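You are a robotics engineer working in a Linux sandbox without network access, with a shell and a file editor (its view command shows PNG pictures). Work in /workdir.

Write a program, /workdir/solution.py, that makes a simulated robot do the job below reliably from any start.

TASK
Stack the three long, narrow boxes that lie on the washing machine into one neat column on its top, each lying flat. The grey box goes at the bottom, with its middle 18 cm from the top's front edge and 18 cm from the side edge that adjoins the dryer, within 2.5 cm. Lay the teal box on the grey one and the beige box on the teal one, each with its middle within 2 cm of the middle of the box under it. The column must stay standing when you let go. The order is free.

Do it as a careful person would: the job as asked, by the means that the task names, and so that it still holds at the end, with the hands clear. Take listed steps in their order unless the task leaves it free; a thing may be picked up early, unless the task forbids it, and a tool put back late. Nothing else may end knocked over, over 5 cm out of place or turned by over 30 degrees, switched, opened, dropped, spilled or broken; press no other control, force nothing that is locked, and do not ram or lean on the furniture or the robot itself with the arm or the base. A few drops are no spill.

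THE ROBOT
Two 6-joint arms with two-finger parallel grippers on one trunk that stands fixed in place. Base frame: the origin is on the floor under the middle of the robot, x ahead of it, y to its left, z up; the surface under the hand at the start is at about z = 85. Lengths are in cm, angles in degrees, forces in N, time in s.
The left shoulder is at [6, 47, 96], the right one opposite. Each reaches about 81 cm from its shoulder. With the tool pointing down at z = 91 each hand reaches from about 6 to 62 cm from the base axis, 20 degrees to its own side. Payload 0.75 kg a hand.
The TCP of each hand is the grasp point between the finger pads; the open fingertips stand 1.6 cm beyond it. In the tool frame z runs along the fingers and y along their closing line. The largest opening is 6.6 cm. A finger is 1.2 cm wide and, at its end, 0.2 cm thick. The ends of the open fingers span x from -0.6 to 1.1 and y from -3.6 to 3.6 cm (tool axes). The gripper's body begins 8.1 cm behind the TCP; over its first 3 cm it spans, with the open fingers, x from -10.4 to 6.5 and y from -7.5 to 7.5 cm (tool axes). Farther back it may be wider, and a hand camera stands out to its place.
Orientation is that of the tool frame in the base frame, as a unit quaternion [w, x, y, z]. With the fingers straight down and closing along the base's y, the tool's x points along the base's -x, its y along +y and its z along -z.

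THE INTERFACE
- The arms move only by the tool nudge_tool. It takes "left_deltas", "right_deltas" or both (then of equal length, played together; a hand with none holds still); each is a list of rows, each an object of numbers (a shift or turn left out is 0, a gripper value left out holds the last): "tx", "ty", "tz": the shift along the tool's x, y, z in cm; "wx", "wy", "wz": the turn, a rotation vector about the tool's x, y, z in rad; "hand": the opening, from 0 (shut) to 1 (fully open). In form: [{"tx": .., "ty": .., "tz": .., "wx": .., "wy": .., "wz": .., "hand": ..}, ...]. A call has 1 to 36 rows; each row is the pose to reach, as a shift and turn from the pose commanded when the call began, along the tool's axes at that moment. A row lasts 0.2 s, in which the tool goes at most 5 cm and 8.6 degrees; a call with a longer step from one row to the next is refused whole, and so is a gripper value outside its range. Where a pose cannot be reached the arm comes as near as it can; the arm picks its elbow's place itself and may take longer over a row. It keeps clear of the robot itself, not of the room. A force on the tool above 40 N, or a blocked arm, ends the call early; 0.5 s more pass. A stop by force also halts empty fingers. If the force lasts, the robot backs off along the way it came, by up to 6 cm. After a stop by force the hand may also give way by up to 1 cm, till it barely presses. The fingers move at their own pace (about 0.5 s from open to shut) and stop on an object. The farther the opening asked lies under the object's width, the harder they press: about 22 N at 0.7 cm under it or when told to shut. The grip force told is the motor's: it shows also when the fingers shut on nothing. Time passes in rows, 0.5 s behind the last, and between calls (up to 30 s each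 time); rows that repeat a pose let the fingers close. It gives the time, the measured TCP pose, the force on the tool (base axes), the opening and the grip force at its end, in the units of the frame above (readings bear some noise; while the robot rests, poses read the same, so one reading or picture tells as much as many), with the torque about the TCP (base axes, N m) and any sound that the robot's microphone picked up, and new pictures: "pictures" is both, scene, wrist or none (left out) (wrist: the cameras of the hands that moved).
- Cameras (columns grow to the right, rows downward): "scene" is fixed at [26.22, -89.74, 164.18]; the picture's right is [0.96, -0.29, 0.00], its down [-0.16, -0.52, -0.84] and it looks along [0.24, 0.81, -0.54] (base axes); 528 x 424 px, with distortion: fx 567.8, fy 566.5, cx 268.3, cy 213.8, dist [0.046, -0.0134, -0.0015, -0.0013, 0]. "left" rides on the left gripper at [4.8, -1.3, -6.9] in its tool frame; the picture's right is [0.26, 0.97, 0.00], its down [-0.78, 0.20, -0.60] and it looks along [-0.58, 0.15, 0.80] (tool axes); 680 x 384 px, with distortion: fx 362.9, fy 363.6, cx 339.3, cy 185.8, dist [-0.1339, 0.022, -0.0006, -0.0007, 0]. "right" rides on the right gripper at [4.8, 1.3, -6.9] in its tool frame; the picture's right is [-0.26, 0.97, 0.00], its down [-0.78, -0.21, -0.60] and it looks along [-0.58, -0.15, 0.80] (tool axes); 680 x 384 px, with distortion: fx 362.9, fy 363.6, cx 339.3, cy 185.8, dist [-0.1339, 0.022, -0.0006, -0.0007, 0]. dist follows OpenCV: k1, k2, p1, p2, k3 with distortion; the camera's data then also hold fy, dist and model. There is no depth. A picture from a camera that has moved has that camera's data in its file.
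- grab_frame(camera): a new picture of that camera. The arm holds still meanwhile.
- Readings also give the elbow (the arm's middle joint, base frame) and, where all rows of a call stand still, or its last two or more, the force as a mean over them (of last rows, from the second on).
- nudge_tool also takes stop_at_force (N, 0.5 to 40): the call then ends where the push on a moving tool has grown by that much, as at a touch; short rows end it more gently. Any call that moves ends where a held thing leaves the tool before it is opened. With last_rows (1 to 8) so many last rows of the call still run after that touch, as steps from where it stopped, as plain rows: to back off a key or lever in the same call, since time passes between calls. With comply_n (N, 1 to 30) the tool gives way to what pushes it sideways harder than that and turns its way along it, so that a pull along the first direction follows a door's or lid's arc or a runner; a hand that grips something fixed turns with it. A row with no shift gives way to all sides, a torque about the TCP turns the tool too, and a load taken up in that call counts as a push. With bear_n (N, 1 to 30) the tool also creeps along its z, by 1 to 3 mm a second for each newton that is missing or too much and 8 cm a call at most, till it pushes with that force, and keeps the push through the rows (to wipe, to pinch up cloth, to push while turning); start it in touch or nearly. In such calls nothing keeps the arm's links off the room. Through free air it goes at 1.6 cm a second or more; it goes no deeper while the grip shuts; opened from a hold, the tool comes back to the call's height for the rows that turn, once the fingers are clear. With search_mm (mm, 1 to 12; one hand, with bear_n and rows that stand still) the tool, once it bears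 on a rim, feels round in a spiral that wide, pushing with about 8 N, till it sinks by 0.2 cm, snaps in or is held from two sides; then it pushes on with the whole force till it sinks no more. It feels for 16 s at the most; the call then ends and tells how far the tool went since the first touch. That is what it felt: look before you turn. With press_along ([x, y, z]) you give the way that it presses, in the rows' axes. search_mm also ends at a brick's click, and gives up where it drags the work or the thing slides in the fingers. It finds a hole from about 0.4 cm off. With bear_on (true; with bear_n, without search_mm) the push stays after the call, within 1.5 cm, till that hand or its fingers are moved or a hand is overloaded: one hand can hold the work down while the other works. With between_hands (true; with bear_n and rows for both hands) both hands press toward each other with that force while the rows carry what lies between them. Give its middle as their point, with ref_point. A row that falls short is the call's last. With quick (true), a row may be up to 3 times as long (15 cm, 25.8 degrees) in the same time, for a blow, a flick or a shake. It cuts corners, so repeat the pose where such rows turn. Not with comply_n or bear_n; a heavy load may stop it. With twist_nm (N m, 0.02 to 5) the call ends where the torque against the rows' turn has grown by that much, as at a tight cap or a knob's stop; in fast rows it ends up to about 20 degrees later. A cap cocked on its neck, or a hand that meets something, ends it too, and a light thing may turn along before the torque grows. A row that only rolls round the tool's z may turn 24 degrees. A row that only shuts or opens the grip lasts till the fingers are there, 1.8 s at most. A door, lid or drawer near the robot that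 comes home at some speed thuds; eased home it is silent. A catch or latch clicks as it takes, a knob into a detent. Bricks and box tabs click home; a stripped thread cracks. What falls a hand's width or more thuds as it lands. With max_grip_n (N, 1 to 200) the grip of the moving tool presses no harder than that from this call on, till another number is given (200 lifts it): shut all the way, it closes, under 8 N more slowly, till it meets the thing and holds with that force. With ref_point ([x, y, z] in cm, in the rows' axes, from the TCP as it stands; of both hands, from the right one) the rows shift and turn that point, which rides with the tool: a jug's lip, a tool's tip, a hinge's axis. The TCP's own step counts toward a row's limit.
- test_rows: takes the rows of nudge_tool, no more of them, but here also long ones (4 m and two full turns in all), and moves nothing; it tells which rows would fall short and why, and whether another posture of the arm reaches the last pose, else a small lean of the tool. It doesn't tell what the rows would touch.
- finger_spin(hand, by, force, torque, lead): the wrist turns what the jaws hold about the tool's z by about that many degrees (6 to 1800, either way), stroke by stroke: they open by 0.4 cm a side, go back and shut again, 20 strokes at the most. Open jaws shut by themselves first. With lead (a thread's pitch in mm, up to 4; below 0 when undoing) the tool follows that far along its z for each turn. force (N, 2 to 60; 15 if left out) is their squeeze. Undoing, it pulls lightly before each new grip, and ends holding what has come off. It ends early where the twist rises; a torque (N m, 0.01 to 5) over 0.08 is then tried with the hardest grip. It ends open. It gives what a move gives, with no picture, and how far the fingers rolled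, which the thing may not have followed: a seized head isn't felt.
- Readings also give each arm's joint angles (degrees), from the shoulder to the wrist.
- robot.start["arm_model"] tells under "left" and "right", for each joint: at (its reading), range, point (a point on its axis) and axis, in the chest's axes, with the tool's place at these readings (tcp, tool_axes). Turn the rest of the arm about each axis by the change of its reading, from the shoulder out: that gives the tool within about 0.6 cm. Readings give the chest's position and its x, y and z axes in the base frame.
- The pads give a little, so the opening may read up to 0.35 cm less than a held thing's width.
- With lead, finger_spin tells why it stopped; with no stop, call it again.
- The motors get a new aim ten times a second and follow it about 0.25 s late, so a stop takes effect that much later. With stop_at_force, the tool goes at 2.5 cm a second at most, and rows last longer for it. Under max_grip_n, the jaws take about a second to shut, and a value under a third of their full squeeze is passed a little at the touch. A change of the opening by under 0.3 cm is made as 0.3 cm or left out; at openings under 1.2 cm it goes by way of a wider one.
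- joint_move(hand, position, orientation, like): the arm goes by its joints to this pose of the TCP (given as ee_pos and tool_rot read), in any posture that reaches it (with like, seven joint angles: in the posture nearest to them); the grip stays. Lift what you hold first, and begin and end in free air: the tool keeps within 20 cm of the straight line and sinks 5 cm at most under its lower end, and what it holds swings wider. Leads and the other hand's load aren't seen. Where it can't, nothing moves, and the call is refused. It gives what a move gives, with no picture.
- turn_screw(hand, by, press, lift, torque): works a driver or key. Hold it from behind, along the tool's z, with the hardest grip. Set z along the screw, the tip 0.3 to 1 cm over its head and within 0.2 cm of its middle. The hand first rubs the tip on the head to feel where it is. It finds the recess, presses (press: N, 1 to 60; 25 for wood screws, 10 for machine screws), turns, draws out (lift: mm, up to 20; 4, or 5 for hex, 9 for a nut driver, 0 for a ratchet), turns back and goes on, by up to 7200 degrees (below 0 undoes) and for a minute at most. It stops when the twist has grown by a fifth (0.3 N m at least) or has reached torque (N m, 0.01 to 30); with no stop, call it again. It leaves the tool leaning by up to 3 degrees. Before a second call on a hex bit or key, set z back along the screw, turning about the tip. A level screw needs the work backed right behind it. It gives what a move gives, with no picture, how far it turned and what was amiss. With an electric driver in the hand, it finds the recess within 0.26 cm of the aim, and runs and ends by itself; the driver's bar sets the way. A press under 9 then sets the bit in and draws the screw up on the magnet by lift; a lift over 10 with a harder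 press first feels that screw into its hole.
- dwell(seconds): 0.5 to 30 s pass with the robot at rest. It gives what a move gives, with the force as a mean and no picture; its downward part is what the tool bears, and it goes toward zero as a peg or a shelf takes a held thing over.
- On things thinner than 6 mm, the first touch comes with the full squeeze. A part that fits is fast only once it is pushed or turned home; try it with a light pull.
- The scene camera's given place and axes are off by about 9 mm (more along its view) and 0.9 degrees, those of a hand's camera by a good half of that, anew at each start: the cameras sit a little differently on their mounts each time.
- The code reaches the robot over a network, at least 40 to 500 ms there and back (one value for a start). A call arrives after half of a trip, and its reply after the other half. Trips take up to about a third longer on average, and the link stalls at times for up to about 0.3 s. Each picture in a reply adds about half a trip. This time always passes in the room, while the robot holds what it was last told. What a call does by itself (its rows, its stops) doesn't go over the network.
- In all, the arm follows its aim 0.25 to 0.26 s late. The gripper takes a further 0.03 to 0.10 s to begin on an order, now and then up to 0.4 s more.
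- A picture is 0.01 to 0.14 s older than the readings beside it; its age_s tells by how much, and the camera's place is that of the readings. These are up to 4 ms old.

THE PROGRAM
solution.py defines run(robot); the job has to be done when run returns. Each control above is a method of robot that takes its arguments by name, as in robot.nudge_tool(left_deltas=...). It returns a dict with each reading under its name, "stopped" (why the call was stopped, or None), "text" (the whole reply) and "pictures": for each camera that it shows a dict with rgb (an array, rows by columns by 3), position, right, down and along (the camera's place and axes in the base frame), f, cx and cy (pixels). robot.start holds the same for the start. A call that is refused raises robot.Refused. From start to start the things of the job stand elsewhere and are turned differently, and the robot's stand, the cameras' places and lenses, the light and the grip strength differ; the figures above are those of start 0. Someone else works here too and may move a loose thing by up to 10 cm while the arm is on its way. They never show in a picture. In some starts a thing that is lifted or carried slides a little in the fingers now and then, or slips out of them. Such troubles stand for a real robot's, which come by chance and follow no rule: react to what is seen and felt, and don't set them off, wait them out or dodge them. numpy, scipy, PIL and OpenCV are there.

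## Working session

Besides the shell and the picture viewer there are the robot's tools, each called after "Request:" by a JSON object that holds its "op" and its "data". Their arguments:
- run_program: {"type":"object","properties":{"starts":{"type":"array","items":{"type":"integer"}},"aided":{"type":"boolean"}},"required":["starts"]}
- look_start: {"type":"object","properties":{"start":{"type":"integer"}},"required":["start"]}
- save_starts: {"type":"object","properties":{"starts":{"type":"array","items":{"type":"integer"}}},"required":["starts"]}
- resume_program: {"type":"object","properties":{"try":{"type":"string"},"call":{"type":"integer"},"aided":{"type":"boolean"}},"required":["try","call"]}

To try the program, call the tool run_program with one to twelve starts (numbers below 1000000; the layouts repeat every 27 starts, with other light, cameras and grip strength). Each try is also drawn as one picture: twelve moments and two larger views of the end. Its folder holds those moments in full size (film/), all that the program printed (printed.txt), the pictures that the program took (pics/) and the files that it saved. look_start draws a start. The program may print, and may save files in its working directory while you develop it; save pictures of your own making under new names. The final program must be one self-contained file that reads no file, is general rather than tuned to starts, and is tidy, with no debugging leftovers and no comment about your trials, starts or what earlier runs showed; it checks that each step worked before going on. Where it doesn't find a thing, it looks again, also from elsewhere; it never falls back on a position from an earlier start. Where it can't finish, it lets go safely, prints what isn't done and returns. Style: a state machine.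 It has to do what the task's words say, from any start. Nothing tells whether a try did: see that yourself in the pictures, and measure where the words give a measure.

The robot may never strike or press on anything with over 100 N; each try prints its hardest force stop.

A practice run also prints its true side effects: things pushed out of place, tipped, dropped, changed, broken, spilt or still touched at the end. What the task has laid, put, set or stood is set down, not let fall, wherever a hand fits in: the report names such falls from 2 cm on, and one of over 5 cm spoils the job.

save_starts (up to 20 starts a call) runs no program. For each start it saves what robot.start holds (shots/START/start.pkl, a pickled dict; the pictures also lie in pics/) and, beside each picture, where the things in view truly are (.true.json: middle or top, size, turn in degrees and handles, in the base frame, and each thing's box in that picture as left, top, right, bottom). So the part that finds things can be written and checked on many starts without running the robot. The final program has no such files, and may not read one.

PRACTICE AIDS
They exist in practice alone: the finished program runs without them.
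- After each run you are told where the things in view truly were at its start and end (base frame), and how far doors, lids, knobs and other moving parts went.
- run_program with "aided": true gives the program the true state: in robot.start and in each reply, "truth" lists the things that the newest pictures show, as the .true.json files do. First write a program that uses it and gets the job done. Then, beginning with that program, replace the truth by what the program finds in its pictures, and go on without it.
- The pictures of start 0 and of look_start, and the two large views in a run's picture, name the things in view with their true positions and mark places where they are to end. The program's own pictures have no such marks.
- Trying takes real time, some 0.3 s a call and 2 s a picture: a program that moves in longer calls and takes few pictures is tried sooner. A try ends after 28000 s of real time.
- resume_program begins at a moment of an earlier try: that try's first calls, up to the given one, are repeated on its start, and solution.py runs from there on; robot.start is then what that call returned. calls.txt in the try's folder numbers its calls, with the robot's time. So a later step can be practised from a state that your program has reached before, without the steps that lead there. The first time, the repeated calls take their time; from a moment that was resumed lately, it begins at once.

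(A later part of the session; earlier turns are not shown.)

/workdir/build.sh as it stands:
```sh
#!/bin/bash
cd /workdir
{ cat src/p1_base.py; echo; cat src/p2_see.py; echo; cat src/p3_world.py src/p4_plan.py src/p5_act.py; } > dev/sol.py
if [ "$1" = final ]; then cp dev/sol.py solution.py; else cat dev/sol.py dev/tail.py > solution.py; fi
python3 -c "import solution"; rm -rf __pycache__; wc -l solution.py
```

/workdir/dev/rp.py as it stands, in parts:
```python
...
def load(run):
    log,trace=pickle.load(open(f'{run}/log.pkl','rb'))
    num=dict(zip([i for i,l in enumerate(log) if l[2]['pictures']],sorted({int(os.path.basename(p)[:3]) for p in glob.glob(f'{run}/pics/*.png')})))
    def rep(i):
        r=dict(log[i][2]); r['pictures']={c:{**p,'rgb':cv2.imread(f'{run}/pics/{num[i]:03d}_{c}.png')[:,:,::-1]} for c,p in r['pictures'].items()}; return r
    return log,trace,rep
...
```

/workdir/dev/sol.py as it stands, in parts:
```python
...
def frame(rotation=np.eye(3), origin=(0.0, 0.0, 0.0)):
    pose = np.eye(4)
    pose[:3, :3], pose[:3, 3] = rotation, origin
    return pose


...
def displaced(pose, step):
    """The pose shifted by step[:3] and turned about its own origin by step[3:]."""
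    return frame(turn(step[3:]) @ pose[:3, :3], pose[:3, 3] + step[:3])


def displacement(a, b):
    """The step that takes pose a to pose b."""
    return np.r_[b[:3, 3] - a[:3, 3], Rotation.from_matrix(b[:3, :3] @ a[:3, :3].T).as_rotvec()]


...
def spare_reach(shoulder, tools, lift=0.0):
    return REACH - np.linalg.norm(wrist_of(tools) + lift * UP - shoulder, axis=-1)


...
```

```bash
cd /workdir && ./build.sh && ls runs
```

```text
1123 solution.py
003_start11
004_start0
005_start0
006_start0
007_start1
007_start15
007_start16
007_start17
007_start19
007_start2
007_start32
007_start4
007_start5
007_start6
007_start8
007_start9
```

Request:
{"op": "run_program", "data": {"starts": [0,1], "aided": true}}

```text
start 0: the program ran to its end; ended at 218 s after 118 calls; force stops 0; side effects: none; picture: runs/008_start0/film.png
truly, at the start (base frame, cm): foil box middle [55.2, 26.7, 87.5], turned 0.0 degrees; washing machine top top [54.5, 15.0, 85.0], turned -90.0 degrees; cling wrap box middle [49.9, -8.2, 87.5], turned 0.0 degrees; baking paper box middle [50.2, 11.5, 87.5], turned 0.0 degrees; washing machine start button middle [26.4, -10.5, 76.0], slid to -0.0 (shut 0.0, open 0.2); washing machine power button middle [26.4, 0.0, 76.0], slid to -0.0 (shut 0.0, open 0.2); washing machine program dial middle [25.6, 15.5, 77.6], turned to 0.0 degrees (shut 0.0, open 315.0); tumble dryer water tank middle [31.8, -29.2, 76.8], slid to 0.0 (shut 0.0, open 20.0); washing machine soap drawer middle [34.7, 33.5, 77.0], slid to 0.0 (shut 0.0, open 20.0)
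truly, at the end (base frame, cm): foil box middle [44.8, 2.3, 87.5], turned 0.0 degrees; washing machine top top [54.5, 15.0, 85.0], turned -90.0 degrees; cling wrap box middle [44.8, 2.3, 92.5], turned 0.0 degrees; baking paper box middle [44.8, 2.3, 97.5], turned 1.0 degrees; washing machine program dial middle [25.6, 15.5, 77.6], turned to 0.0 degrees (shut 0.0, open 315.0)
truly, parts that move: washing machine start button slides from 0 (shut) to 2 (open) mm: -0 at the start, -0 to -0 on the way, -0 at the end; washing machine power button slides from 0 (shut) to 2 (open) mm: -0 at the start, -0 to -0 on the way, -0 at the end; washing machine program dial turns from 0 (shut) to 315 (open) degrees: 0 at the start, 0 to 0 on the way, 0 at the end; tumble dryer water tank slides from 0 (shut) to 200 (open) mm: 0 at the start, 0 to 0 on the way, 0 at the end; washing machine soap drawer slides from 0 (shut) to 200 (open) mm: 0 at the start, 0 to 0 on the way, 0 at the end; washing machine water valve turns from 0 (shut) to 90 (open) degrees: 90 at the start, 90 to 90 on the way, 90 at the end; tumble dryer program dial turns from 0 (shut) to 315 (open) degrees: 0 at the start, 0 to 0 on the way, 0 at the end; washing machine drum turns from 0 (shut) to 120 (open) degrees: 0 at the start, 0 to 0 on the way, 0 at the end
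5 right teal -> (36.9,-8.3,L0,-12) p25 o-0.0 e3.0
25 left grey -> (44.9,2.6,L0,-0) p33 o-0.0 e2.3
45 left beige -> (45.0,15.6,L0,-0) p33 o-0.0 e2.6
66 left teal -> (45.1,2.3,L1,-1) p33 o0.8 e2.0
The fingers did not get around the teal box.
77 left teal -> (45.1,2.3,L1,-1) p33 o0.8 e1.9
97 left beige -> (45.1,2.3,L2,-0) p33 o0.8 e2.8
Done: grey 0.5 cm, teal 0.1 cm, beige 0.1 cm off.

start 1: the program ran to its end; ended at 134 s after 78 calls; force stops 1, the hardest at 40 N; side effects: none; picture: runs/008_start1/film.png
truly, at the start (base frame, cm): foil box middle [49.3, 22.2, 87.5], turned 0.0 degrees; washing machine top top [54.5, 10.0, 85.0], turned -90.0 degrees; cling wrap box middle [56.9, -14.8, 87.5], turned 0.0 degrees; baking paper box middle [55.1, 9.7, 87.5], turned 0.0 degrees; washing machine power button middle [26.4, -5.0, 76.0], slid to -0.0 (shut 0.0, open 0.2); washing machine start button middle [26.4, -15.5, 76.0], slid to -0.0 (shut 0.0, open 0.2); washing machine program dial middle [25.6, 10.5, 77.6], turned to 0.0 degrees (shut 0.0, open 315.0); tumble dryer water tank middle [31.8, -34.2, 76.8], slid to 0.0 (shut 0.0, open 20.0); linen towel middle [0.2, 100.0, 88.0], its own corners [[-20.7, 115.7, 88.0], [-21.1, 87.5, 88.0], [19.4, 85.7, 88.3], [19.9, 113.9, 88.0]], 100% lying open
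truly, at the end (base frame, cm): foil box middle [45.1, -2.2, 87.5], turned -17.0 degrees; washing machine top top [54.5, 10.0, 85.0], turned -90.0 degrees; cling wrap box middle [45.1, -2.1, 92.5], turned -16.0 degrees; baking paper box middle [44.9, -1.9, 97.5], turned -17.0 degrees; washing machine start button middle [26.4, -15.5, 76.0], slid to -0.0 (shut 0.0, open 0.2)
truly, parts that move: washing machine power button slides from 0 (shut) to 2 (open) mm: -0 at the start, -0 to -0 on the way, -0 at the end; washing machine start button slides from 0 (shut) to 2 (open) mm: -0 at the start, -0 to -0 on the way, -0 at the end; washing machine program dial turns from 0 (shut) to 315 (open) degrees: 0 at the start, 0 to 0 on the way, 0 at the end; tumble dryer water tank slides from 0 (shut) to 200 (open) mm: 0 at the start, 0 to 0 on the way, 0 at the end; washing machine soap drawer slides from 0 (shut) to 200 (open) mm: 0 at the start, 0 to 0 on the way, 0 at the end; washing machine water valve turns from 0 (shut) to 90 (open) degrees: 90 at the start, 90 to 90 on the way, 90 at the end; clothespin box lid turns from 0 (shut) to 100 (open) degrees: -0 at the start, -0 to -0 on the way, -0 at the end
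5 left grey -> (45.1,-1.7,L0,-16) p29 o-0.0 e3.0
25 right teal -> (45.5,-1.9,L1,-16) p33 o-0.0 e0.8
   !! 38 stopped in row 2 (right hand): the force on the tool passed its limit at 40 N (the readings are from after the stop); the commanded pose is now the measured one []
47 left beige -> (45.6,-1.8,L2,-16) p33 o0.8 e1.7
The fingers did not get around the beige box.
58 left beige -> (45.6,-1.7,L2,-16) p33 o0.8 e1.8
Done: grey 0.5 cm, teal 0.1 cm, beige 0.3 cm off.
```

View /workdir/runs/008_start0/film.png

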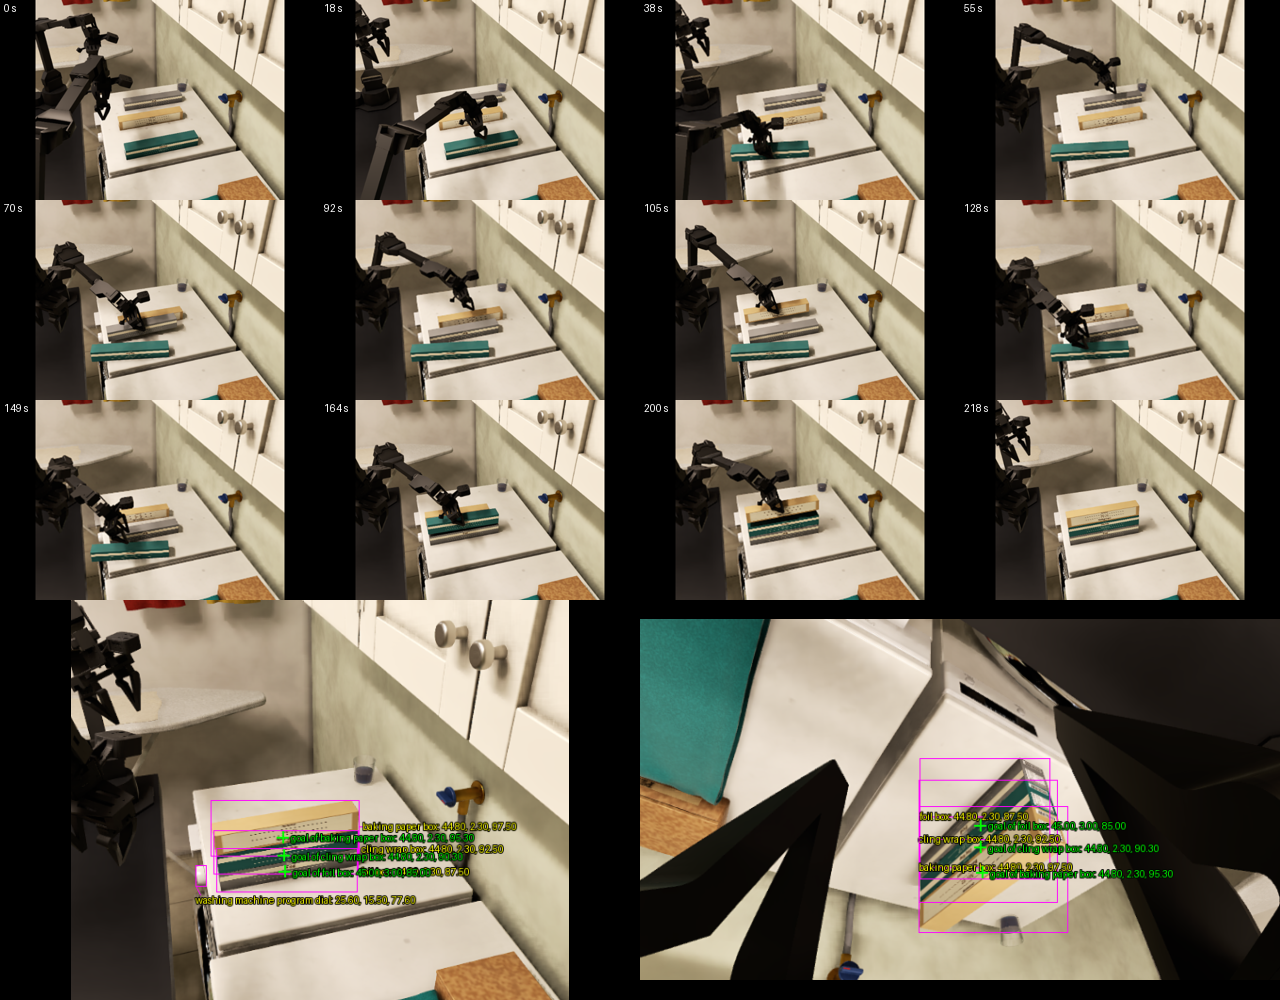

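```bash
cd /workdir && cat runs/008_start0/trace.txt; echo; cat runs/008_start1/trace.txt
```

```text
5 SURVEY -> PLAN 2.2s  b(50.6,11.5,L0,-0)e[0.4,-0.0] t(50.3,-8.4,L0,-0)e[0.4,-0.2] g(55.6,26.7,L0,-0)e[0.4,-0.0]
5 PLAN -> APPROACH 0.1s right teal -> (36.9,-8.3,L0,-12) p25 o-0.0 e3.0
9 APPROACH -> GRASP 0.9s  b(50.6,11.5,L0,-1)e[0.4,-0.0] t(50.2,-8.4,L0,-1)e[0.3,-0.2] g(55.7,26.6,L0,-0)e[0.5,-0.1]
13 GRASP -> CARRY 0.0s 
14 CARRY -> AIM 0.0s 
16 AIM -> LOWER 0.1s held [36.9 -8.1 90.5] rot [ -1.2   0.4 -11.9] slid [ 0.1 -0.3  0. ] [ 1.1 -0.2 -0.1] true [36.6, -8.2, 90.5] y-11.0 t0
19 LOWER -> RELEASE 0.0s 
21 RELEASE -> SURVEY 0.0s 
25 SURVEY -> PLAN 0.6s  b(50.6,11.4,L0,-1)e[0.4,-0.1] t(37.0,-8.4,L0,-12)e[0.3,-0.1] g(55.7,26.6,L0,-0)e[0.5,-0.1]
25 PLAN -> APPROACH 0.0s left grey -> (44.9,2.6,L0,-0) p33 o-0.0 e2.3
29 APPROACH -> GRASP 0.4s  b(50.6,11.4,L0,-1)e[0.4,-0.1] t(37.0,-8.4,L0,-12)e[0.3,-0.1] g(55.7,26.7,L0,-1)e[0.5,0.0]
33 GRASP -> CARRY 0.0s 
34 CARRY -> AIM 0.0s 
36 AIM -> LOWER 0.1s held [44.5  3.  89.8] rot [ 0.6  0.2 -0.2] slid [-0.  0.  0.] [ 0. -0. -0.] true [44.2, 2.9, 89.8] y0.0 t2
39 LOWER -> RELEASE 0.0s 
41 RELEASE -> SURVEY 0.0s 
45 SURVEY -> PLAN 0.6s  b(50.7,11.5,L0,-1)e[0.5,-0.0] t(37.0,-8.4,L0,-12)e[0.3,-0.1] g(45.1,2.4,L0,-1)e[0.3,0.1]
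45 PLAN -> APPROACH 0.2s left beige -> (45.0,15.6,L0,-0) p33 o-0.0 e2.6
49 APPROACH -> GRASP 0.5s  b(50.6,11.4,L0,-0)e[0.4,-0.1] t(37.0,-8.4,L0,-12)e[0.3,-0.1] g(45.1,2.4,L0,-1)e[0.3,0.1]
53 GRASP -> CARRY 0.0s 
54 CARRY -> AIM 0.0s 
56 AIM -> LOWER 0.1s held [44.7 15.1 90.2] rot [ 0.3 -2.5  1.1] slid [0.1 0.4 0.1] [ 0.   2.4 -1.5] true [44.4, 15.5, 90.4] y0.0 t1
60 LOWER -> RELEASE 0.0s 
62 RELEASE -> SURVEY 0.0s 
66 SURVEY -> PLAN 0.6s  b(45.0,16.1,L0,-3)e[0.3,0.0] t(37.0,-8.4,L0,-12)e[0.3,-0.1] g(45.1,2.3,L0,-1)e[0.3,-0.0]
66 PLAN -> APPROACH 0.0s left teal -> (45.1,2.3,L1,-1) p33 o0.8 e2.0
70 APPROACH -> GRASP 0.6s  b(45.1,16.2,L0,-3)e[0.4,0.1] t(37.0,-8.3,L0,-13)e[0.3,-0.0] g(45.1,2.3,L0,-1)e[0.3,0.0]
73 GRASP -> SURVEY 0.0s 
77 SURVEY -> PLAN 0.6s  b(45.0,16.2,L0,-2)e[0.3,0.1] t(37.0,-8.4,L0,-12)e[0.3,-0.1] g(45.1,2.3,L0,-1)e[0.3,-0.0]
77 PLAN -> APPROACH 0.0s left teal -> (45.1,2.3,L1,-1) p33 o0.8 e1.9
81 APPROACH -> GRASP 0.6s  b(45.1,16.2,L0,-3)e[0.4,0.1] t(37.0,-8.3,L0,-13)e[0.3,-0.0] g(45.1,2.3,L0,-1)e[0.3,0.0]
85 GRASP -> CARRY 0.0s 
86 CARRY -> AIM 0.0s 
88 AIM -> LOWER 0.1s held [44.9  2.  93.7] rot [ 1.8  1.3 -1. ] slid [-0.2  0.1 -0.2] [-0.2  0.2  0.4] true [44.6, 2.1, 93.7] y0.0 t2
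91 LOWER -> RELEASE 0.0s 
93 RELEASE -> SURVEY 0.0s 
97 SURVEY -> PLAN 0.6s  b(45.0,16.1,L0,-2)e[0.3,-0.0] t(45.1,2.3,L1,-0)e[0.3,-0.1] g(45.1,2.2,L0,-0)e[0.3,-0.1]
97 PLAN -> APPROACH 0.0s left beige -> (45.1,2.3,L2,-0) p33 o0.8 e2.8
101 APPROACH -> GRASP 0.5s  b(45.0,16.1,L0,-2)e[0.3,0.0] t(45.1,2.3,L1,0)e[0.3,-0.1] g(45.1,2.3,L0,-1)e[0.3,-0.0]
105 GRASP -> CARRY 0.0s 
106 CARRY -> AIM 0.0s 
108 AIM -> LOWER 0.1s held [ 45.    2.4 100. ] rot [ 0.8 -1.   0.1] slid [-0.   0.1 -0.2] [ 0.   1.6 -0.2] true [44.6, 2.5, 99.9] y1.0 t1
112 LOWER -> RELEASE 0.0s 
114 RELEASE -> SURVEY 0.0s 
118 SURVEY -> PLAN 0.4s  b(45.2,2.2,L2,0)e[0.4,-0.1] t(45.2,2.3,L1,-0)e[0.4,-0.0] g(45.1,2.2,L0,-0)e[0.3,-0.1]
118 PLAN -> END 0.0s 

5 SURVEY -> PLAN 2.2s  b(55.5,10.2,L0,1)e[0.4,0.5] g(49.5,22.6,L0,0)e[0.2,0.4] t(57.5,-14.5,L0,0)e[0.6,0.3]
5 PLAN -> APPROACH 0.1s left grey -> (45.1,-1.7,L0,-16) p29 o-0.0 e3.0
9 APPROACH -> GRASP 0.6s  b(55.5,10.1,L0,0)e[0.4,0.4] g(49.5,22.7,L0,0)e[0.2,0.5] t(57.5,-14.5,L0,0)e[0.6,0.3]
13 GRASP -> CARRY 0.0s 
14 CARRY -> AIM 0.0s 
16 AIM -> LOWER 0.1s held [44.8 -1.6 89.9] rot [  0.3   0.6 -16. ] slid [-0.2 -0.  -0. ] [-0. -0.  0.] true [44.6, -2.0, 89.9] y-17.0 t1
19 LOWER -> RELEASE 0.0s 
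21 RELEASE -> SURVEY 0.0s 
25 SURVEY -> PLAN 0.6s  b(55.5,10.2,L0,0)e[0.4,0.5] g(45.5,-1.9,L0,-16)e[0.4,0.4] t(57.5,-14.5,L0,0)e[0.6,0.3]
25 PLAN -> APPROACH 0.0s right teal -> (45.5,-1.9,L1,-16) p33 o-0.0 e0.8
29 APPROACH -> GRASP 0.4s  b(55.4,10.2,L0,1)e[0.3,0.5] g(45.5,-2.0,L0,-16)e[0.4,0.3] t(57.5,-14.7,L0,1)e[0.6,0.1]
33 GRASP -> CARRY 0.0s 
34 CARRY -> AIM 0.0s 
36 AIM -> LOWER 0.1s held [45.2 -1.6 93.2] rot [ -1.3  -0.8 -16.2] slid [ 0.2 -0.2  0.7] [-0.4  1.4 -0.3] true [44.7, -1.9, 93.6] y-17.0 t2
41 LOWER -> RELEASE 0.0s 
43 RELEASE -> SURVEY 0.0s 
47 SURVEY -> PLAN 0.6s  b(55.4,10.2,L0,0)e[0.3,0.5] g(45.6,-1.7,L0,-16)e[0.5,0.5] t(45.6,-1.8,L1,-16)e[0.5,0.3]
47 PLAN -> APPROACH 0.0s left beige -> (45.6,-1.8,L2,-16) p33 o0.8 e1.7
51 APPROACH -> GRASP 0.5s  b(55.4,10.2,L0,1)e[0.3,0.5] g(45.6,-1.7,L0,-17)e[0.5,0.5] t(45.7,-1.7,L1,-16)e[0.6,0.4]
54 GRASP -> SURVEY 0.0s 
58 SURVEY -> PLAN 0.5s  b(55.4,10.2,L0,0)e[0.3,0.5] g(45.6,-1.7,L0,-16)e[0.5,0.5] t(45.6,-1.7,L1,-16)e[0.5,0.4]
58 PLAN -> APPROACH 0.0s left beige -> (45.6,-1.7,L2,-16) p33 o0.8 e1.8
62 APPROACH -> GRASP 0.5s  b(55.4,10.1,L0,1)e[0.3,0.4] g(45.6,-1.7,L0,-17)e[0.5,0.5] t(45.6,-1.7,L1,-16)e[0.5,0.4]
66 GRASP -> CARRY 0.0s 
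67 CARRY -> AIM 0.0s 
69 AIM -> LOWER 0.1s held [45.5 -2.  99. ] rot [  1.6   0.9 -16.9] slid [-0.4  0.1 -0.1] [-0.4  0.5  0.4] true [45.1, -2.3, 99.0] y-17.0 t1
72 LOWER -> RELEASE 0.0s 
74 RELEASE -> SURVEY 0.0s 
78 SURVEY -> PLAN 0.5s  b(45.4,-1.4,L2,-16)e[0.5,0.5] g(45.6,-1.8,L0,-17)e[0.5,0.4] t(45.6,-1.7,L1,-16)e[0.5,0.4]
78 PLAN -> END 0.0s 
```

```bash
cd /workdir && cat > dev/lg.py <<'EOF'
import sys, pickle, numpy as np
sys.path.insert(0, '/workdir/dev')
import sol as S
from scipy.spatial.transform import Rotation
np.set_printoptions(precision=2, suppress=True, linewidth=200)
run = sys.argv[1]; a, b = int(sys.argv[2]), int(sys.argv[3])
log, trace = pickle.load(open(f'/workdir/runs/{run}/log.pkl', 'rb'))
def rd(rep, h):
    w, x, y, z = rep[f'{h}_tool_rot']; return S.frame(Rotation.from_quat([x, y, z, w]).as_matrix(), rep[f'{h}_ee_pos'])
cmd = {h: rd(log[0][2], h) for h in ('left', 'right')}
N = {'foil box': 'g', 'cling wrap box': 't', 'baking paper box': 'b'}
st = {t['call']: t['state'] for t in trace}
for i, (name, kw, rep) in enumerate(log):
    txt = ''
    if name == 'nudge_tool':
        h = 'left' if 'left_deltas' in kw else 'right'; r = kw[f'{h}_deltas'][-1]
        cmd[h] = cmd[h] @ S.displaced(np.eye(4), np.array([r[k] for k in ('tx', 'ty', 'tz', 'wx', 'wy', 'wz')]))
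        R = rd(rep, h); d = S.displacement(cmd[h], R)
        sh = np.array([6, 47 if h == 'left' else -47, 96.])
        txt = f"{h[0]} n{len(kw[f'{h}_deltas'])} cmd {cmd[h][:3,3]} read-cmd {d[:3]} {d[3:]/S.DEG} op {rep[f'{h}_opening']:.2f} F {np.array(rep[f'{h}_ft_force']).round(0)} sp {S.spare_reach(sh, cmd[h]):.1f} {(rep.get('stopped') or '')[:30]}"
        if rep['stopped'] or any('out of reach' in k for k in rep): cmd[h] = R
        snd = [f'{k}:{v}' for k, v in rep.items() if 'sound' in k or 'heard' in k]
        txt += ' '.join(snd)
    elif name == 'grab_frame':
        txt = kw['camera'] + ' ' + ' '.join(f"{N[t['name']]}{t['centre']}y{t['yaw']:.0f}t{t['tilt']}" for t in rep.get('truth') or [] if t['name'] in N)
    if a <= i <= b: print(i, f"{rep['clock']:.0f}s", txt, st.get(i, ''))
EOF
python3 dev/lg.py 008_start0 66 93; python3 dev/lg.py 008_start1 25 72
```

```text
Traceback (most recent call last):
  File "/workdir/dev/lg.py", line 26, in <module>
    if a <= i <= b: print(i, f"{rep['clock']:.0f}s", txt, st.get(i, ''))
                                ~~~^^^^^^^^^
KeyError: 'clock'
Traceback (most recent call last):
  File "/workdir/dev/lg.py", line 26, in <module>
    if a <= i <= b: print(i, f"{rep['clock']:.0f}s", txt, st.get(i, ''))
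                                ~~~^^^^^^^^^
KeyError: 'clock'
```

```bash
cd /workdir && sed -i "s/f\"{rep\['clock'\]:.0f}s\"/f\"{rep.get('clock', 0):.0f}s\"/" dev/lg.py; python3 dev/lg.py 008_start0 66 93; python3 dev/lg.py 008_start1 25 72
```

```text
66 0s right g[44.8, 2.3, 87.5]y0t0 t[36.7, -8.3, 87.5]y-12t0 b[44.7, 16.1, 87.5]y-2t0 PLAN
67 128s l n23 cmd [35.7  -8.1  94.81] read-cmd [-0.15 -0.06 -1.2 ] [ 1.32  0.4  -0.18] op 6.61 F [  8. -24.   5.] sp 1.4  
68 0s scene g[44.8, 2.3, 87.5]y0t0 t[36.7, -8.3, 87.5]y-12t0 b[44.7, 16.1, 87.5]y-2t0 
69 0s left g[44.8, 2.3, 87.5]y0t0 t[36.7, -8.3, 87.5]y-12t0 b[44.7, 16.1, 87.5]y-2t0 
70 0s right g[44.8, 2.3, 87.5]y0t0 t[36.7, -8.3, 87.5]y-12t0 b[44.7, 16.1, 87.5]y-2t0 APPROACH
71 132s l n2 cmd [36.31 -7.88 93.84] read-cmd [-0.19  0.04 -1.84] [ 2.09  0.65 -0.1 ] op 6.61 F [ 11. -30.   2.] sp 1.9  
72 133s l n2 cmd [36.36 -7.98 93.28] read-cmd [-0.15  0.05 -2.04] [ 2.36  0.59 -0.02] op 6.61 F [ 10. -29.   0.] sp 2.2  
73 135s l n3 cmd [36.33 -8.08 90.66] read-cmd [-0.12 -0.03 -0.87] [ 1.47  0.27 -0.14] op 6.61 F [  7. -22.   3.] sp 2.8  GRASP
74 141s l n25 cmd [ 15.84  22.12 121.22] read-cmd [ 0.13 -0.35 -0.56] [ 0.8  -0.17  0.37] op 6.61 F [ 2. -4. -0.] sp 12.1  
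75 0s scene g[44.8, 2.3, 87.5]y0t0 t[36.7, -8.3, 87.5]y-12t0 b[44.7, 16.1, 87.5]y-2t0 
76 0s left g[44.8, 2.3, 87.5]y0t0 t[36.7, -8.3, 87.5]y-12t0 b[44.7, 16.1, 87.5]y-2t0 
77 0s right g[44.8, 2.3, 87.5]y0t0 t[36.7, -8.3, 87.5]y-12t0 b[44.7, 16.1, 87.5]y-2t0 PLAN
78 149s l n23 cmd [35.87 -8.36 97.11] read-cmd [-0.17 -0.2  -0.56] [ 0.7   0.26 -0.25] op 6.61 F [  5. -16.   7.] sp 1.2  
79 0s scene g[44.8, 2.3, 87.5]y0t0 t[36.7, -8.3, 87.5]y-12t0 b[44.7, 16.1, 87.5]y-2t0 
80 0s left g[44.8, 2.3, 87.5]y0t0 t[36.7, -8.3, 87.5]y-12t0 b[44.7, 16.1, 87.5]y-2t0 
81 0s right g[44.8, 2.3, 87.5]y0t0 t[36.7, -8.3, 87.5]y-12t0 b[44.7, 16.1, 87.5]y-2t0 APPROACH
82 153s l n4 cmd [36.33 -7.75 93.13] read-cmd [ 0.06 -0.15 -0.19] [ 0.2   0.1  -0.26] op 6.61 F [  5. -14.   5.] sp 2.1  
83 154s l n3 cmd [36.08 -7.75 91.57] read-cmd [0.26 0.05 0.29] [ 0.   -0.07 -0.05] op 6.61 F [-4. 11. -0.] sp 2.4  
84 156s l n4 cmd [35.87 -7.94 88.26] read-cmd [0.23 0.05 0.6 ] [-0.34 -0.24  0.23] op 6.61 F [ 2. -6.  7.] sp 2.9  
85 159s l n6 cmd [35.87 -7.94 88.26] read-cmd [0.13 0.14 0.15] [ 0.26 -0.4   0.17] op 4.90 F [ 0. -0.  4.] sp 2.9  GRASP
86 164s l n19 cmd [43.92  2.49 96.35] read-cmd [-0.09 -0.15 -1.79] [1.58 1.38 0.04] op 4.90 F [ 12. -21.   1.] sp 4.9  CARRY
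87 0s scene g[44.8, 2.3, 87.5]y0t0 t[44.6, 2.1, 93.7]y0t2 b[44.7, 16.1, 87.5]y-2t0 
88 0s right g[44.8, 2.3, 87.5]y0t0 t[44.6, 2.1, 93.7]y0t2 b[44.7, 16.1, 87.5]y-2t0 AIM
89 166s l n2 cmd [44.08  2.77 96.73] read-cmd [-0.21 -0.13 -2.57] [ 2.36  2.05 -0.37] op 4.90 F [ 15. -27.  -1.] sp 5.5  
90 168s l n2 cmd [44.22  2.73 96.52] read-cmd [-0.15 -0.11 -2.56] [ 2.4   1.87 -0.26] op 4.90 F [ 13. -21.  -4.] sp 5.8  
91 169s l n4 cmd [44.26  2.68 95.22] read-cmd [-0.16 -0.1  -1.84] [ 1.91  1.28 -0.15] op 4.90 F [ 14. -24.   2.] sp 6.1  LOWER
92 170s l n1 cmd [44.24  2.71 95.96] read-cmd [-0.14 -0.05 -2.59] [ 2.08  1.28 -0.34] op 4.90 F [  9. -14.  -7.] sp 5.9  
93 172s l n4 cmd [44.24  2.71 95.96] read-cmd [-0.08 -0.01 -2.11] [1.71 0.93 0.16] op 6.58 F [  7. -12.  -4.] sp 5.9  RELEASE
25 0s right g[45.1, -2.3, 87.5]y-17t0 t[56.9, -14.8, 87.5]y0t0 b[55.1, 9.7, 87.5]y0t0 PLAN
26 52s r n26 cmd [ 57.53 -14.5   94.16] read-cmd [-0.1   0.23  0.66] [ 0.72  0.11 -0.03] op 6.60 F [3. 4. 7.] sp 5.5  
27 0s scene g[45.1, -2.3, 87.5]y-17t0 t[56.9, -14.8, 87.5]y0t0 b[55.1, 9.7, 87.5]y0t0 
28 0s left g[45.1, -2.3, 87.5]y-17t0 t[56.9, -14.8, 87.5]y0t0 b[55.1, 9.7, 87.5]y0t0 
29 0s right g[45.1, -2.3, 87.5]y-17t0 t[56.9, -14.8, 87.5]y0t0 b[55.1, 9.7, 87.5]y0t0 APPROACH
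30 55s r n3 cmd [ 57.31 -15.09  91.88] read-cmd [0.   0.26 0.48] [0.63 0.11 0.09] op 6.60 F [ 1. -1.  3.] sp 6.8  
31 56s r n2 cmd [ 57.21 -15.1   90.85] read-cmd [0.08 0.22 0.62] [0.55 0.01 0.22] op 6.60 F [4. 5. 7.] sp 7.1  
32 57s r n3 cmd [ 57.13 -15.08  87.88] read-cmd [0.07 0.15 0.73] [0.64 0.04 0.16] op 6.60 F [4. 3. 6.] sp 7.7  
33 60s r n6 cmd [ 57.13 -15.08  87.88] read-cmd [0.05 0.19 0.68] [ 0.64 -0.1   0.16] op 4.90 F [-1. -0.  6.] sp 7.7  GRASP
34 66s r n24 cmd [45.22 -2.11 95.85] read-cmd [-0.21  0.15 -0.96] [-0.81  0.78  0.08] op 4.90 F [12. 22.  1.] sp 1.0  CARRY
35 0s scene g[45.1, -2.3, 87.5]y-17t0 t[44.7, -1.9, 93.7]y-17t2 b[55.1, 9.7, 87.5]y0t0 
36 0s left g[45.1, -2.3, 87.5]y-17t0 t[44.7, -1.9, 93.6]y-17t2 b[55.1, 9.7, 87.5]y0t0 AIM
37 68s r n2 cmd [45.57 -2.49 96.76] read-cmd [-0.19  0.08 -2.35] [-2.13  1.45  0.19] op 4.90 F [ 6. 10. -6.] sp 1.0  
38 69s r n2 cmd [45.56 -2.42 97.16] read-cmd [-0.15  0.09 -2.45] [-2.54  1.77  0.36] op 4.90 F [-13. -22.  -6.] sp 1.3 stopped in row 2 (right hand): 
39 70s r n4 cmd [45.41 -2.33 93.41] read-cmd [0.   0.06 0.35] [ 0.11 -0.01  0.03] op 4.90 F [ 6. 12.  7.] sp 1.4  
40 71s r n3 cmd [45.41 -2.33 92.71] read-cmd [0.06 0.18 0.91] [ 0.44 -0.54 -0.08] op 4.92 F [ 6. 14. 10.] sp 1.6  
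41 73s r n3 cmd [45.41 -2.33 92.01] read-cmd [0.11 0.18 1.4 ] [ 0.48 -1.02 -0.03] op 4.92 F [10. 21. 16.] sp 1.8  LOWER
42 74s r n1 cmd [45.41 -2.33 92.81] read-cmd [0.1  0.18 0.62] [ 0.48 -1.02 -0.03] op 4.92 F [ -9. -15.  -1.] sp 1.6  
43 76s r n4 cmd [45.41 -2.33 92.81] read-cmd [0.1 0.2 0.7] [ 0.73 -1.05 -0.08] op 6.60 F [-3. -7. -2.] sp 1.6  RELEASE
44 82s r n27 cmd [ 14. -25. 118.] read-cmd [-0.1   0.14 -0.15] [-0.02 -0.86 -0.36] op 6.60 F [2. 8. 5.] sp 13.3  
45 0s scene g[45.1, -2.2, 87.5]y-17t0 t[45.1, -2.1, 92.5]y-17t0 b[55.1, 9.7, 87.5]y0t0 
46 0s left g[45.1, -2.2, 87.5]y-17t0 t[45.1, -2.1, 92.5]y-17t0 b[55.1, 9.7, 87.5]y0t0 
47 0s right g[45.1, -2.2, 87.5]y-17t0 t[45.1, -2.1, 92.5]y-17t0 b[55.1, 9.7, 87.5]y0t0 PLAN
48 89s l n26 cmd [54.8   9.55 95.39] read-cmd [-0.22  0.15 -3.15] [ 3.14  1.5  -0.31] op 6.60 F [ 16. -18.   1.] sp 4.4  
49 0s scene g[45.1, -2.2, 87.5]y-17t0 t[45.1, -2.1, 92.5]y-17t0 b[55.1, 9.7, 87.5]y0t0 
50 0s left g[45.1, -2.2, 87.5]y-17t0 t[45.1, -2.1, 92.5]y-17t0 b[55.1, 9.7, 87.5]y0t0 
51 0s right g[45.1, -2.2, 87.5]y-17t0 t[45.1, -2.1, 92.5]y-17t0 b[55.1, 9.7, 87.5]y0t0 APPROACH
52 92s l n2 cmd [54.44  9.46 95.89] read-cmd [ 0.01  0.37 -3.67] [ 3.6   1.95 -0.05] op 6.60 F [ 21. -20.  -1.] sp 5.3  
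53 93s l n2 cmd [54.25  9.17 95.22] read-cmd [-0.02  0.42 -3.65] [ 3.68  1.9  -0.15] op 6.60 F [ 21. -20.  -1.] sp 5.7  
54 94s l n3 cmd [54.35  8.98 92.37] read-cmd [ 0.1   0.33 -1.5 ] [ 2.15  0.36 -0.11] op 6.60 F [ 7. -6.  4.] sp 6.3  GRASP
55 100s l n28 cmd [ 15.06  22.28 122.17] read-cmd [-0.1  -0.95 -1.57] [ 3.29 -0.36  0.02] op 6.60 F [ 0. -3. -6.] sp 11.8  
56 0s scene g[45.1, -2.2, 87.5]y-17t0 t[45.1, -2.1, 92.5]y-17t0 b[55.1, 9.7, 87.5]y0t0 
57 0s left g[45.1, -2.2, 87.5]y-17t0 t[45.1, -2.1, 92.5]y-17t0 b[55.1, 9.7, 87.5]y0t0 
58 0s right g[45.1, -2.2, 87.5]y-17t0 t[45.1, -2.1, 92.5]y-17t0 b[55.1, 9.7, 87.5]y0t0 PLAN
59 108s l n26 cmd [54.48  9.67 98.72] read-cmd [ 0.03 -0.05 -2.27] [ 2.78  0.96 -0.33] op 6.60 F [ 13. -13.   3.] sp 4.6  
60 0s scene g[45.1, -2.2, 87.5]y-17t0 t[45.1, -2.1, 92.5]y-17t0 b[55.1, 9.7, 87.5]y0t0 
61 0s left g[45.1, -2.2, 87.5]y-17t0 t[45.1, -2.1, 92.5]y-17t0 b[55.1, 9.7, 87.5]y0t0 
62 0s right g[45.1, -2.2, 87.5]y-17t0 t[45.1, -2.1, 92.5]y-17t0 b[55.1, 9.7, 87.5]y0t0 APPROACH
63 110s l n4 cmd [54.21  9.47 95.09] read-cmd [ 0.12  0.31 -0.99] [ 1.89 -0.02 -0.19] op 6.60 F [-9. 10.  0.] sp 5.5  
64 112s l n3 cmd [54.07  9.22 92.62] read-cmd [ 0.19  0.39 -0.73] [ 1.6  -0.41 -0.  ] op 6.60 F [ 3. -3.  7.] sp 5.7  
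65 113s l n4 cmd [53.97  9.13 89.52] read-cmd [ 0.12  0.44 -0.73] [ 1.74 -0.33 -0.05] op 6.60 F [ 3. -4.  6.] sp 6.3  
66 116s l n6 cmd [53.97  9.13 89.52] read-cmd [ 0.02  0.37 -0.98] [ 1.85 -0.33 -0.01] op 4.90 F [-9. 11.  2.] sp 6.3  GRASP
67 120s l n18 cmd [ 44.12  -2.   103.01] read-cmd [-0.05 -0.08 -2.82] [ 3.1   0.81 -0.31] op 4.90 F [  9. -15.   5.] sp 1.7  CARRY
68 0s scene g[45.1, -2.2, 87.5]y-17t0 t[45.1, -2.1, 92.5]y-17t0 b[45.1, -2.3, 99.1]y-17t1 
69 0s right g[45.1, -2.2, 87.5]y-17t0 t[45.1, -2.1, 92.5]y-17t0 b[45.1, -2.3, 99.0]y-17t1 AIM
70 122s l n2 cmd [ 44.13  -1.73 103.06] read-cmd [-0.11 -0.22 -4.45] [ 4.31  1.46 -0.15] op 4.90 F [ 18. -28.   3.] sp 2.4  
71 123s l n2 cmd [ 44.17  -1.53 103.7 ] read-cmd [-0.16 -0.39 -4.86] [ 5.04  1.83 -0.11] op 4.90 F [ 18. -31.   2.] sp 2.8  
72 125s l n4 cmd [ 44.21  -1.63 102.4 ] read-cmd [-0.18 -0.28 -3.81] [ 3.87  1.03 -0.29] op 4.90 F [ 17. -28.   5.] sp 3.2  LOWER
```

```bash
cd /workdir && python3 dev/lg.py 008_start1 0 24; python3 - <<'EOF'
import pickle
log, trace = pickle.load(open('/workdir/runs/008_start1/log.pkl','rb'))
for i in (22,38,48,52): 
    t = log[i][2]['text']; print(i, '\n'.join(l for l in t.split('\n') if 'truth' not in l)[:900]); print()
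EOF
```

```text
0 0s  
1 6s l n29 cmd [ 16.  21. 120.] read-cmd [-0.35  0.05 -0.77] [ 1.84 -0.41 -0.06] op 6.60 F [ -2.  10. -11.] sp 12.1  
2 10s r n16 cmd [ 14. -25. 118.] read-cmd [0.06 0.   0.02] [ 0.29 -0.46 -0.22] op 6.60 F [3. 8. 7.] sp 13.3  
3 0s scene g[49.3, 22.2, 87.5]y0t0 t[56.9, -14.8, 87.5]y0t0 b[55.1, 9.7, 87.5]y0t0 
4 0s left g[49.3, 22.2, 87.5]y0t0 t[56.9, -14.8, 87.5]y0t0 b[55.1, 9.7, 87.5]y0t0 
5 0s right g[49.3, 22.2, 87.5]y0t0 t[56.9, -14.8, 87.5]y0t0 b[55.1, 9.7, 87.5]y0t0 PLAN
6 19s l n22 cmd [49.44 22.66 94.43] read-cmd [-0.08  0.    0.09] [ 0.7  -0.39 -0.16] op 6.60 F [ 1. -2.  6.] sp 15.4  
7 0s scene g[49.3, 22.2, 87.5]y0t0 t[56.9, -14.8, 87.5]y0t0 b[55.1, 9.7, 87.5]y0t0 
8 0s left g[49.3, 22.2, 87.5]y0t0 t[56.9, -14.8, 87.5]y0t0 b[55.1, 9.7, 87.5]y0t0 
9 0s right g[49.3, 22.2, 87.5]y0t0 t[56.9, -14.8, 87.5]y0t0 b[55.1, 9.7, 87.5]y0t0 APPROACH
10 21s l n3 cmd [49.59 22.05 92.63] read-cmd [0.05 0.21 0.08] [ 1.09 -0.36  0.22] op 6.60 F [ 2. -1.  7.] sp 15.6  
11 22s l n2 cmd [49.46 21.85 91.45] read-cmd [0.02 0.21 0.06] [ 0.88 -0.31  0.2 ] op 6.60 F [ 2. -2.  6.] sp 16.1  
12 24s l n4 cmd [49.49 21.81 88.08] read-cmd [0.04 0.22 0.02] [ 0.72 -0.37 -0.03] op 6.60 F [ 2. -2.  6.] sp 16.9  
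13 27s l n6 cmd [49.49 21.81 88.08] read-cmd [ 0.    0.28 -0.14] [ 0.99 -0.38  0.28] op 4.90 F [ 1. -1.  6.] sp 16.9  GRASP
14 32s l n21 cmd [44.87 -2.53 91.58] read-cmd [-0.18  0.32 -1.07] [ 1.31  0.28 -0.17] op 4.90 F [ 0. -2.  2.] sp 3.3  CARRY
15 0s scene g[44.6, -2.0, 89.9]y-17t1 t[56.9, -14.8, 87.5]y0t0 b[55.1, 9.7, 87.5]y0t0 
16 0s right g[44.6, -2.0, 89.9]y-17t1 t[56.9, -14.8, 87.5]y0t0 b[55.1, 9.7, 87.5]y0t0 AIM
17 34s l n2 cmd [45.16 -2.67 90.81] read-cmd [-0.14  0.39 -1.11] [1.7  0.17 0.06] op 4.90 F [ 0. -1.  3.] sp 3.4  
18 35s l n2 cmd [45.12 -2.75 89.85] read-cmd [-0.11  0.38 -1.12] [ 1.53  0.13 -0.22] op 4.90 F [ 2. -5.  3.] sp 3.6  
19 36s l n4 cmd [45.12 -2.78 88.55] read-cmd [-0.    0.28 -0.52] [ 1.17 -0.15 -0.4 ] op 4.90 F [ 2. -7.  8.] sp 3.9  LOWER
20 37s l n1 cmd [45.12 -2.77 89.14] read-cmd [-0.01  0.28 -1.11] [ 1.15 -0.29 -0.42] op 4.90 F [ 0. -2.  4.] sp 3.8  
21 39s l n4 cmd [45.12 -2.77 89.14] read-cmd [-0.01  0.28 -1.12] [ 1.12 -0.28 -0.31] op 6.60 F [ 3. -5.  0.] sp 3.8  RELEASE
22 45s l n26 cmd [ 16.07  21.55 120.92] read-cmd [-0.1  -0.65 -1.43] [ 2.99 -0.21 -0.23] op 6.60 F [ 1. -1. -8.] sp 11.9  
23 0s scene g[45.1, -2.3, 87.5]y-17t0 t[56.9, -14.8, 87.5]y0t0 b[55.1, 9.7, 87.5]y0t0 
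24 0s left g[45.1, -2.3, 87.5]y-17t0 t[56.9, -14.8, 87.5]y0t0 b[55.1, 9.7, 87.5]y0t0 
22 clock: 45.0
left_ee_pos: [15.97, 20.9, 119.49]
left_tool_rot: [0.181, 0.308, 0.933, -0.048]
left_ft_force: [1.2, -1.1, -7.5]
left_mean force: [1.57, -1.6, -8.26]
left_wrist_torque: [-0.34, 0.03, -0.15]
left_opening: 6.6
left_gripper_force: 0.0
left_joint angles: [80.2, -20.9, 0.0, 87.5, -15.8, 97.9, 39.3]
left_elbow: [5.08, 52.1, 126.09]
right_ee_pos: [14.0, -25.23, 118.01]
right_tool_rot: [0.068, -0.421, 0.904, 0.028]
right_ft_force: [1.3, 3.0, -0.1]
right_mean force: [0.8, 2.2, 0.64]
right_wrist_torque: [0.05, 0.01, 0.01]
right_opening: 6.6
right_gripper_force: 0.1
right_joint angles: [72.9, -24.4, 0.0, 90.8, -3.7, 106.0, 21.8]
right_elbow: [3.99, -53.69, 125.81]
left joints allow a turn about the tool's z of: [210.0, -130.0]
chest position: [-0.01, 0.02, 96.01]
chest axes: [[1.0, 0.0, 0.0], [0.0, 1.0, 0.0], [0.0, 0.0, 1.0]]

38 clock: 68.6
left_ee_pos: [15.88, 21.05, 119.95]
left_tool_rot: [0.184, 0.307, 0.932, -0.054]
left_ft_force: [-1.2, 4.4, -7.4]
left_wrist_torque: [-0.28, -0.12, 0.0]
left_opening: 6.6
left_gripper_force: 0.1
left_joint angles: [80.3, -21.3, 0.0, 87.0, -15.8, 98.2, 39.3]
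left_elbow: [5.08, 52.29, 126.11]
right_ee_pos: [45.41, -2.33, 94.71]
right_tool_rot: [0.27, 0.12, 0.953, -0.068]
right_ft_force: [-13.1, -21.7, -5.9]
right_wrist_torque: [0.24, -0.3, 0.22]
right_opening: 4.9
right_gripper_force: 11.0
right_joint angles: [58.8, 50.0, 0.0, 38.3, -31.9, 86.1, 73.8]
right_elbow: [19.9, -24.11, 110.71]
right joints allow a turn about the tool's z of: [100.0, -240.0]
chest position: [-0.01, 0.02, 96.01]
chest axes: [[1.0, 0.0, 0.0], [0.0, 1.0, 0.0], [0.0, 0.0, 1.0]]
stops so far: 1, the hardest at 40 N
stopped in row 2 (right hand): the force on the tool passed its limit at 40 N (the readings a

48 clock: 89.2
left_ee_pos: [54.58, 9.7, 92.24]
left_tool_rot: [0.267, 0.027, 0.963, 0.022]
left_ft_force: [16.4, -17.7, 1.0]
left_mean force: [16.29, -17.14, 0.93]
left_wrist_torque: [0.18, 0.31, 0.19]
left_opening: 6.6
left_gripper_force: 0.0
left_joint angles: [44.7, 41.4, 0.0, 58.7, -26.1, 60.6, 50.5]
left_elbow: [23.29, 29.9, 114.6]
right_ee_pos: [13.88, -24.97, 117.84]
right_tool_rot: [0.069, -0.42, 0.905, 0.026]
right_ft_force: [3.6, 6.1, 2.4]
right_mean force: [2.37, 6.04, 3.0]
right_wrist_torque: [0.26, -0.12, -0.03]
right_opening: 6.6
right_gripper_force: 0.1
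right_joint angles: [73.7, -24.1, 0.0, 91.0, -4.0, 105.7, 22.6]
right_elbow: [4.09, -53.5, 125.81]
left joints allow a turn about the tool's z of: [220.0, -120.0]
chest position: [-0.01, 0.02, 96.01]
chest axes: [[1.0, 0.0, 0.0], [0.0, 1.0, 0.0], [0.0, 0.0, 1.0]]
stops so far: 1, the hardest at 40 N

52 clock: 91.6
left_ee_pos: [54.45, 9.83, 92.22]
left_tool_rot: [0.28, 0.022, 0.96, 0.01]
left_ft_force: [20.9, -20.4, -1.1]
left_wrist_torque: [0.17, 0.29, 0.16]
left_opening: 6.6
left_gripper_force: 0.0
left_joint angles: [44.7, 39.6, 0.0, 62.4, -27.2, 57.0, 52.8]
left_elbow: [22.9, 30.3, 115.3]
right_ee_pos: [13.86, -24.99, 117.84]
right_tool_rot: [0.069, -0.42, 0.905, 0.026]
right_ft_force: [2.7, 5.3, 2.6]
right_wrist_torque: [0.22, -0.16, -0.09]
right_opening: 6.6
right_gripper_force: 0.0
right_joint angles: [73.7, -24.1, 0.0, 91.0, -4.0, 105.7, 22.6]
right_elbow: [4.1, -53.6, 125.79]
left joints allow a turn about the tool's z of: [220.0, -120.0]
chest position: [-0.01, 0.02, 96.01]
chest axes: [[1.0, 0.0, 0.0], [0.0, 1.0, 0.0], [0.0, 0.0, 1.0]]
stops so far: 1, the hardest at 40 N
```

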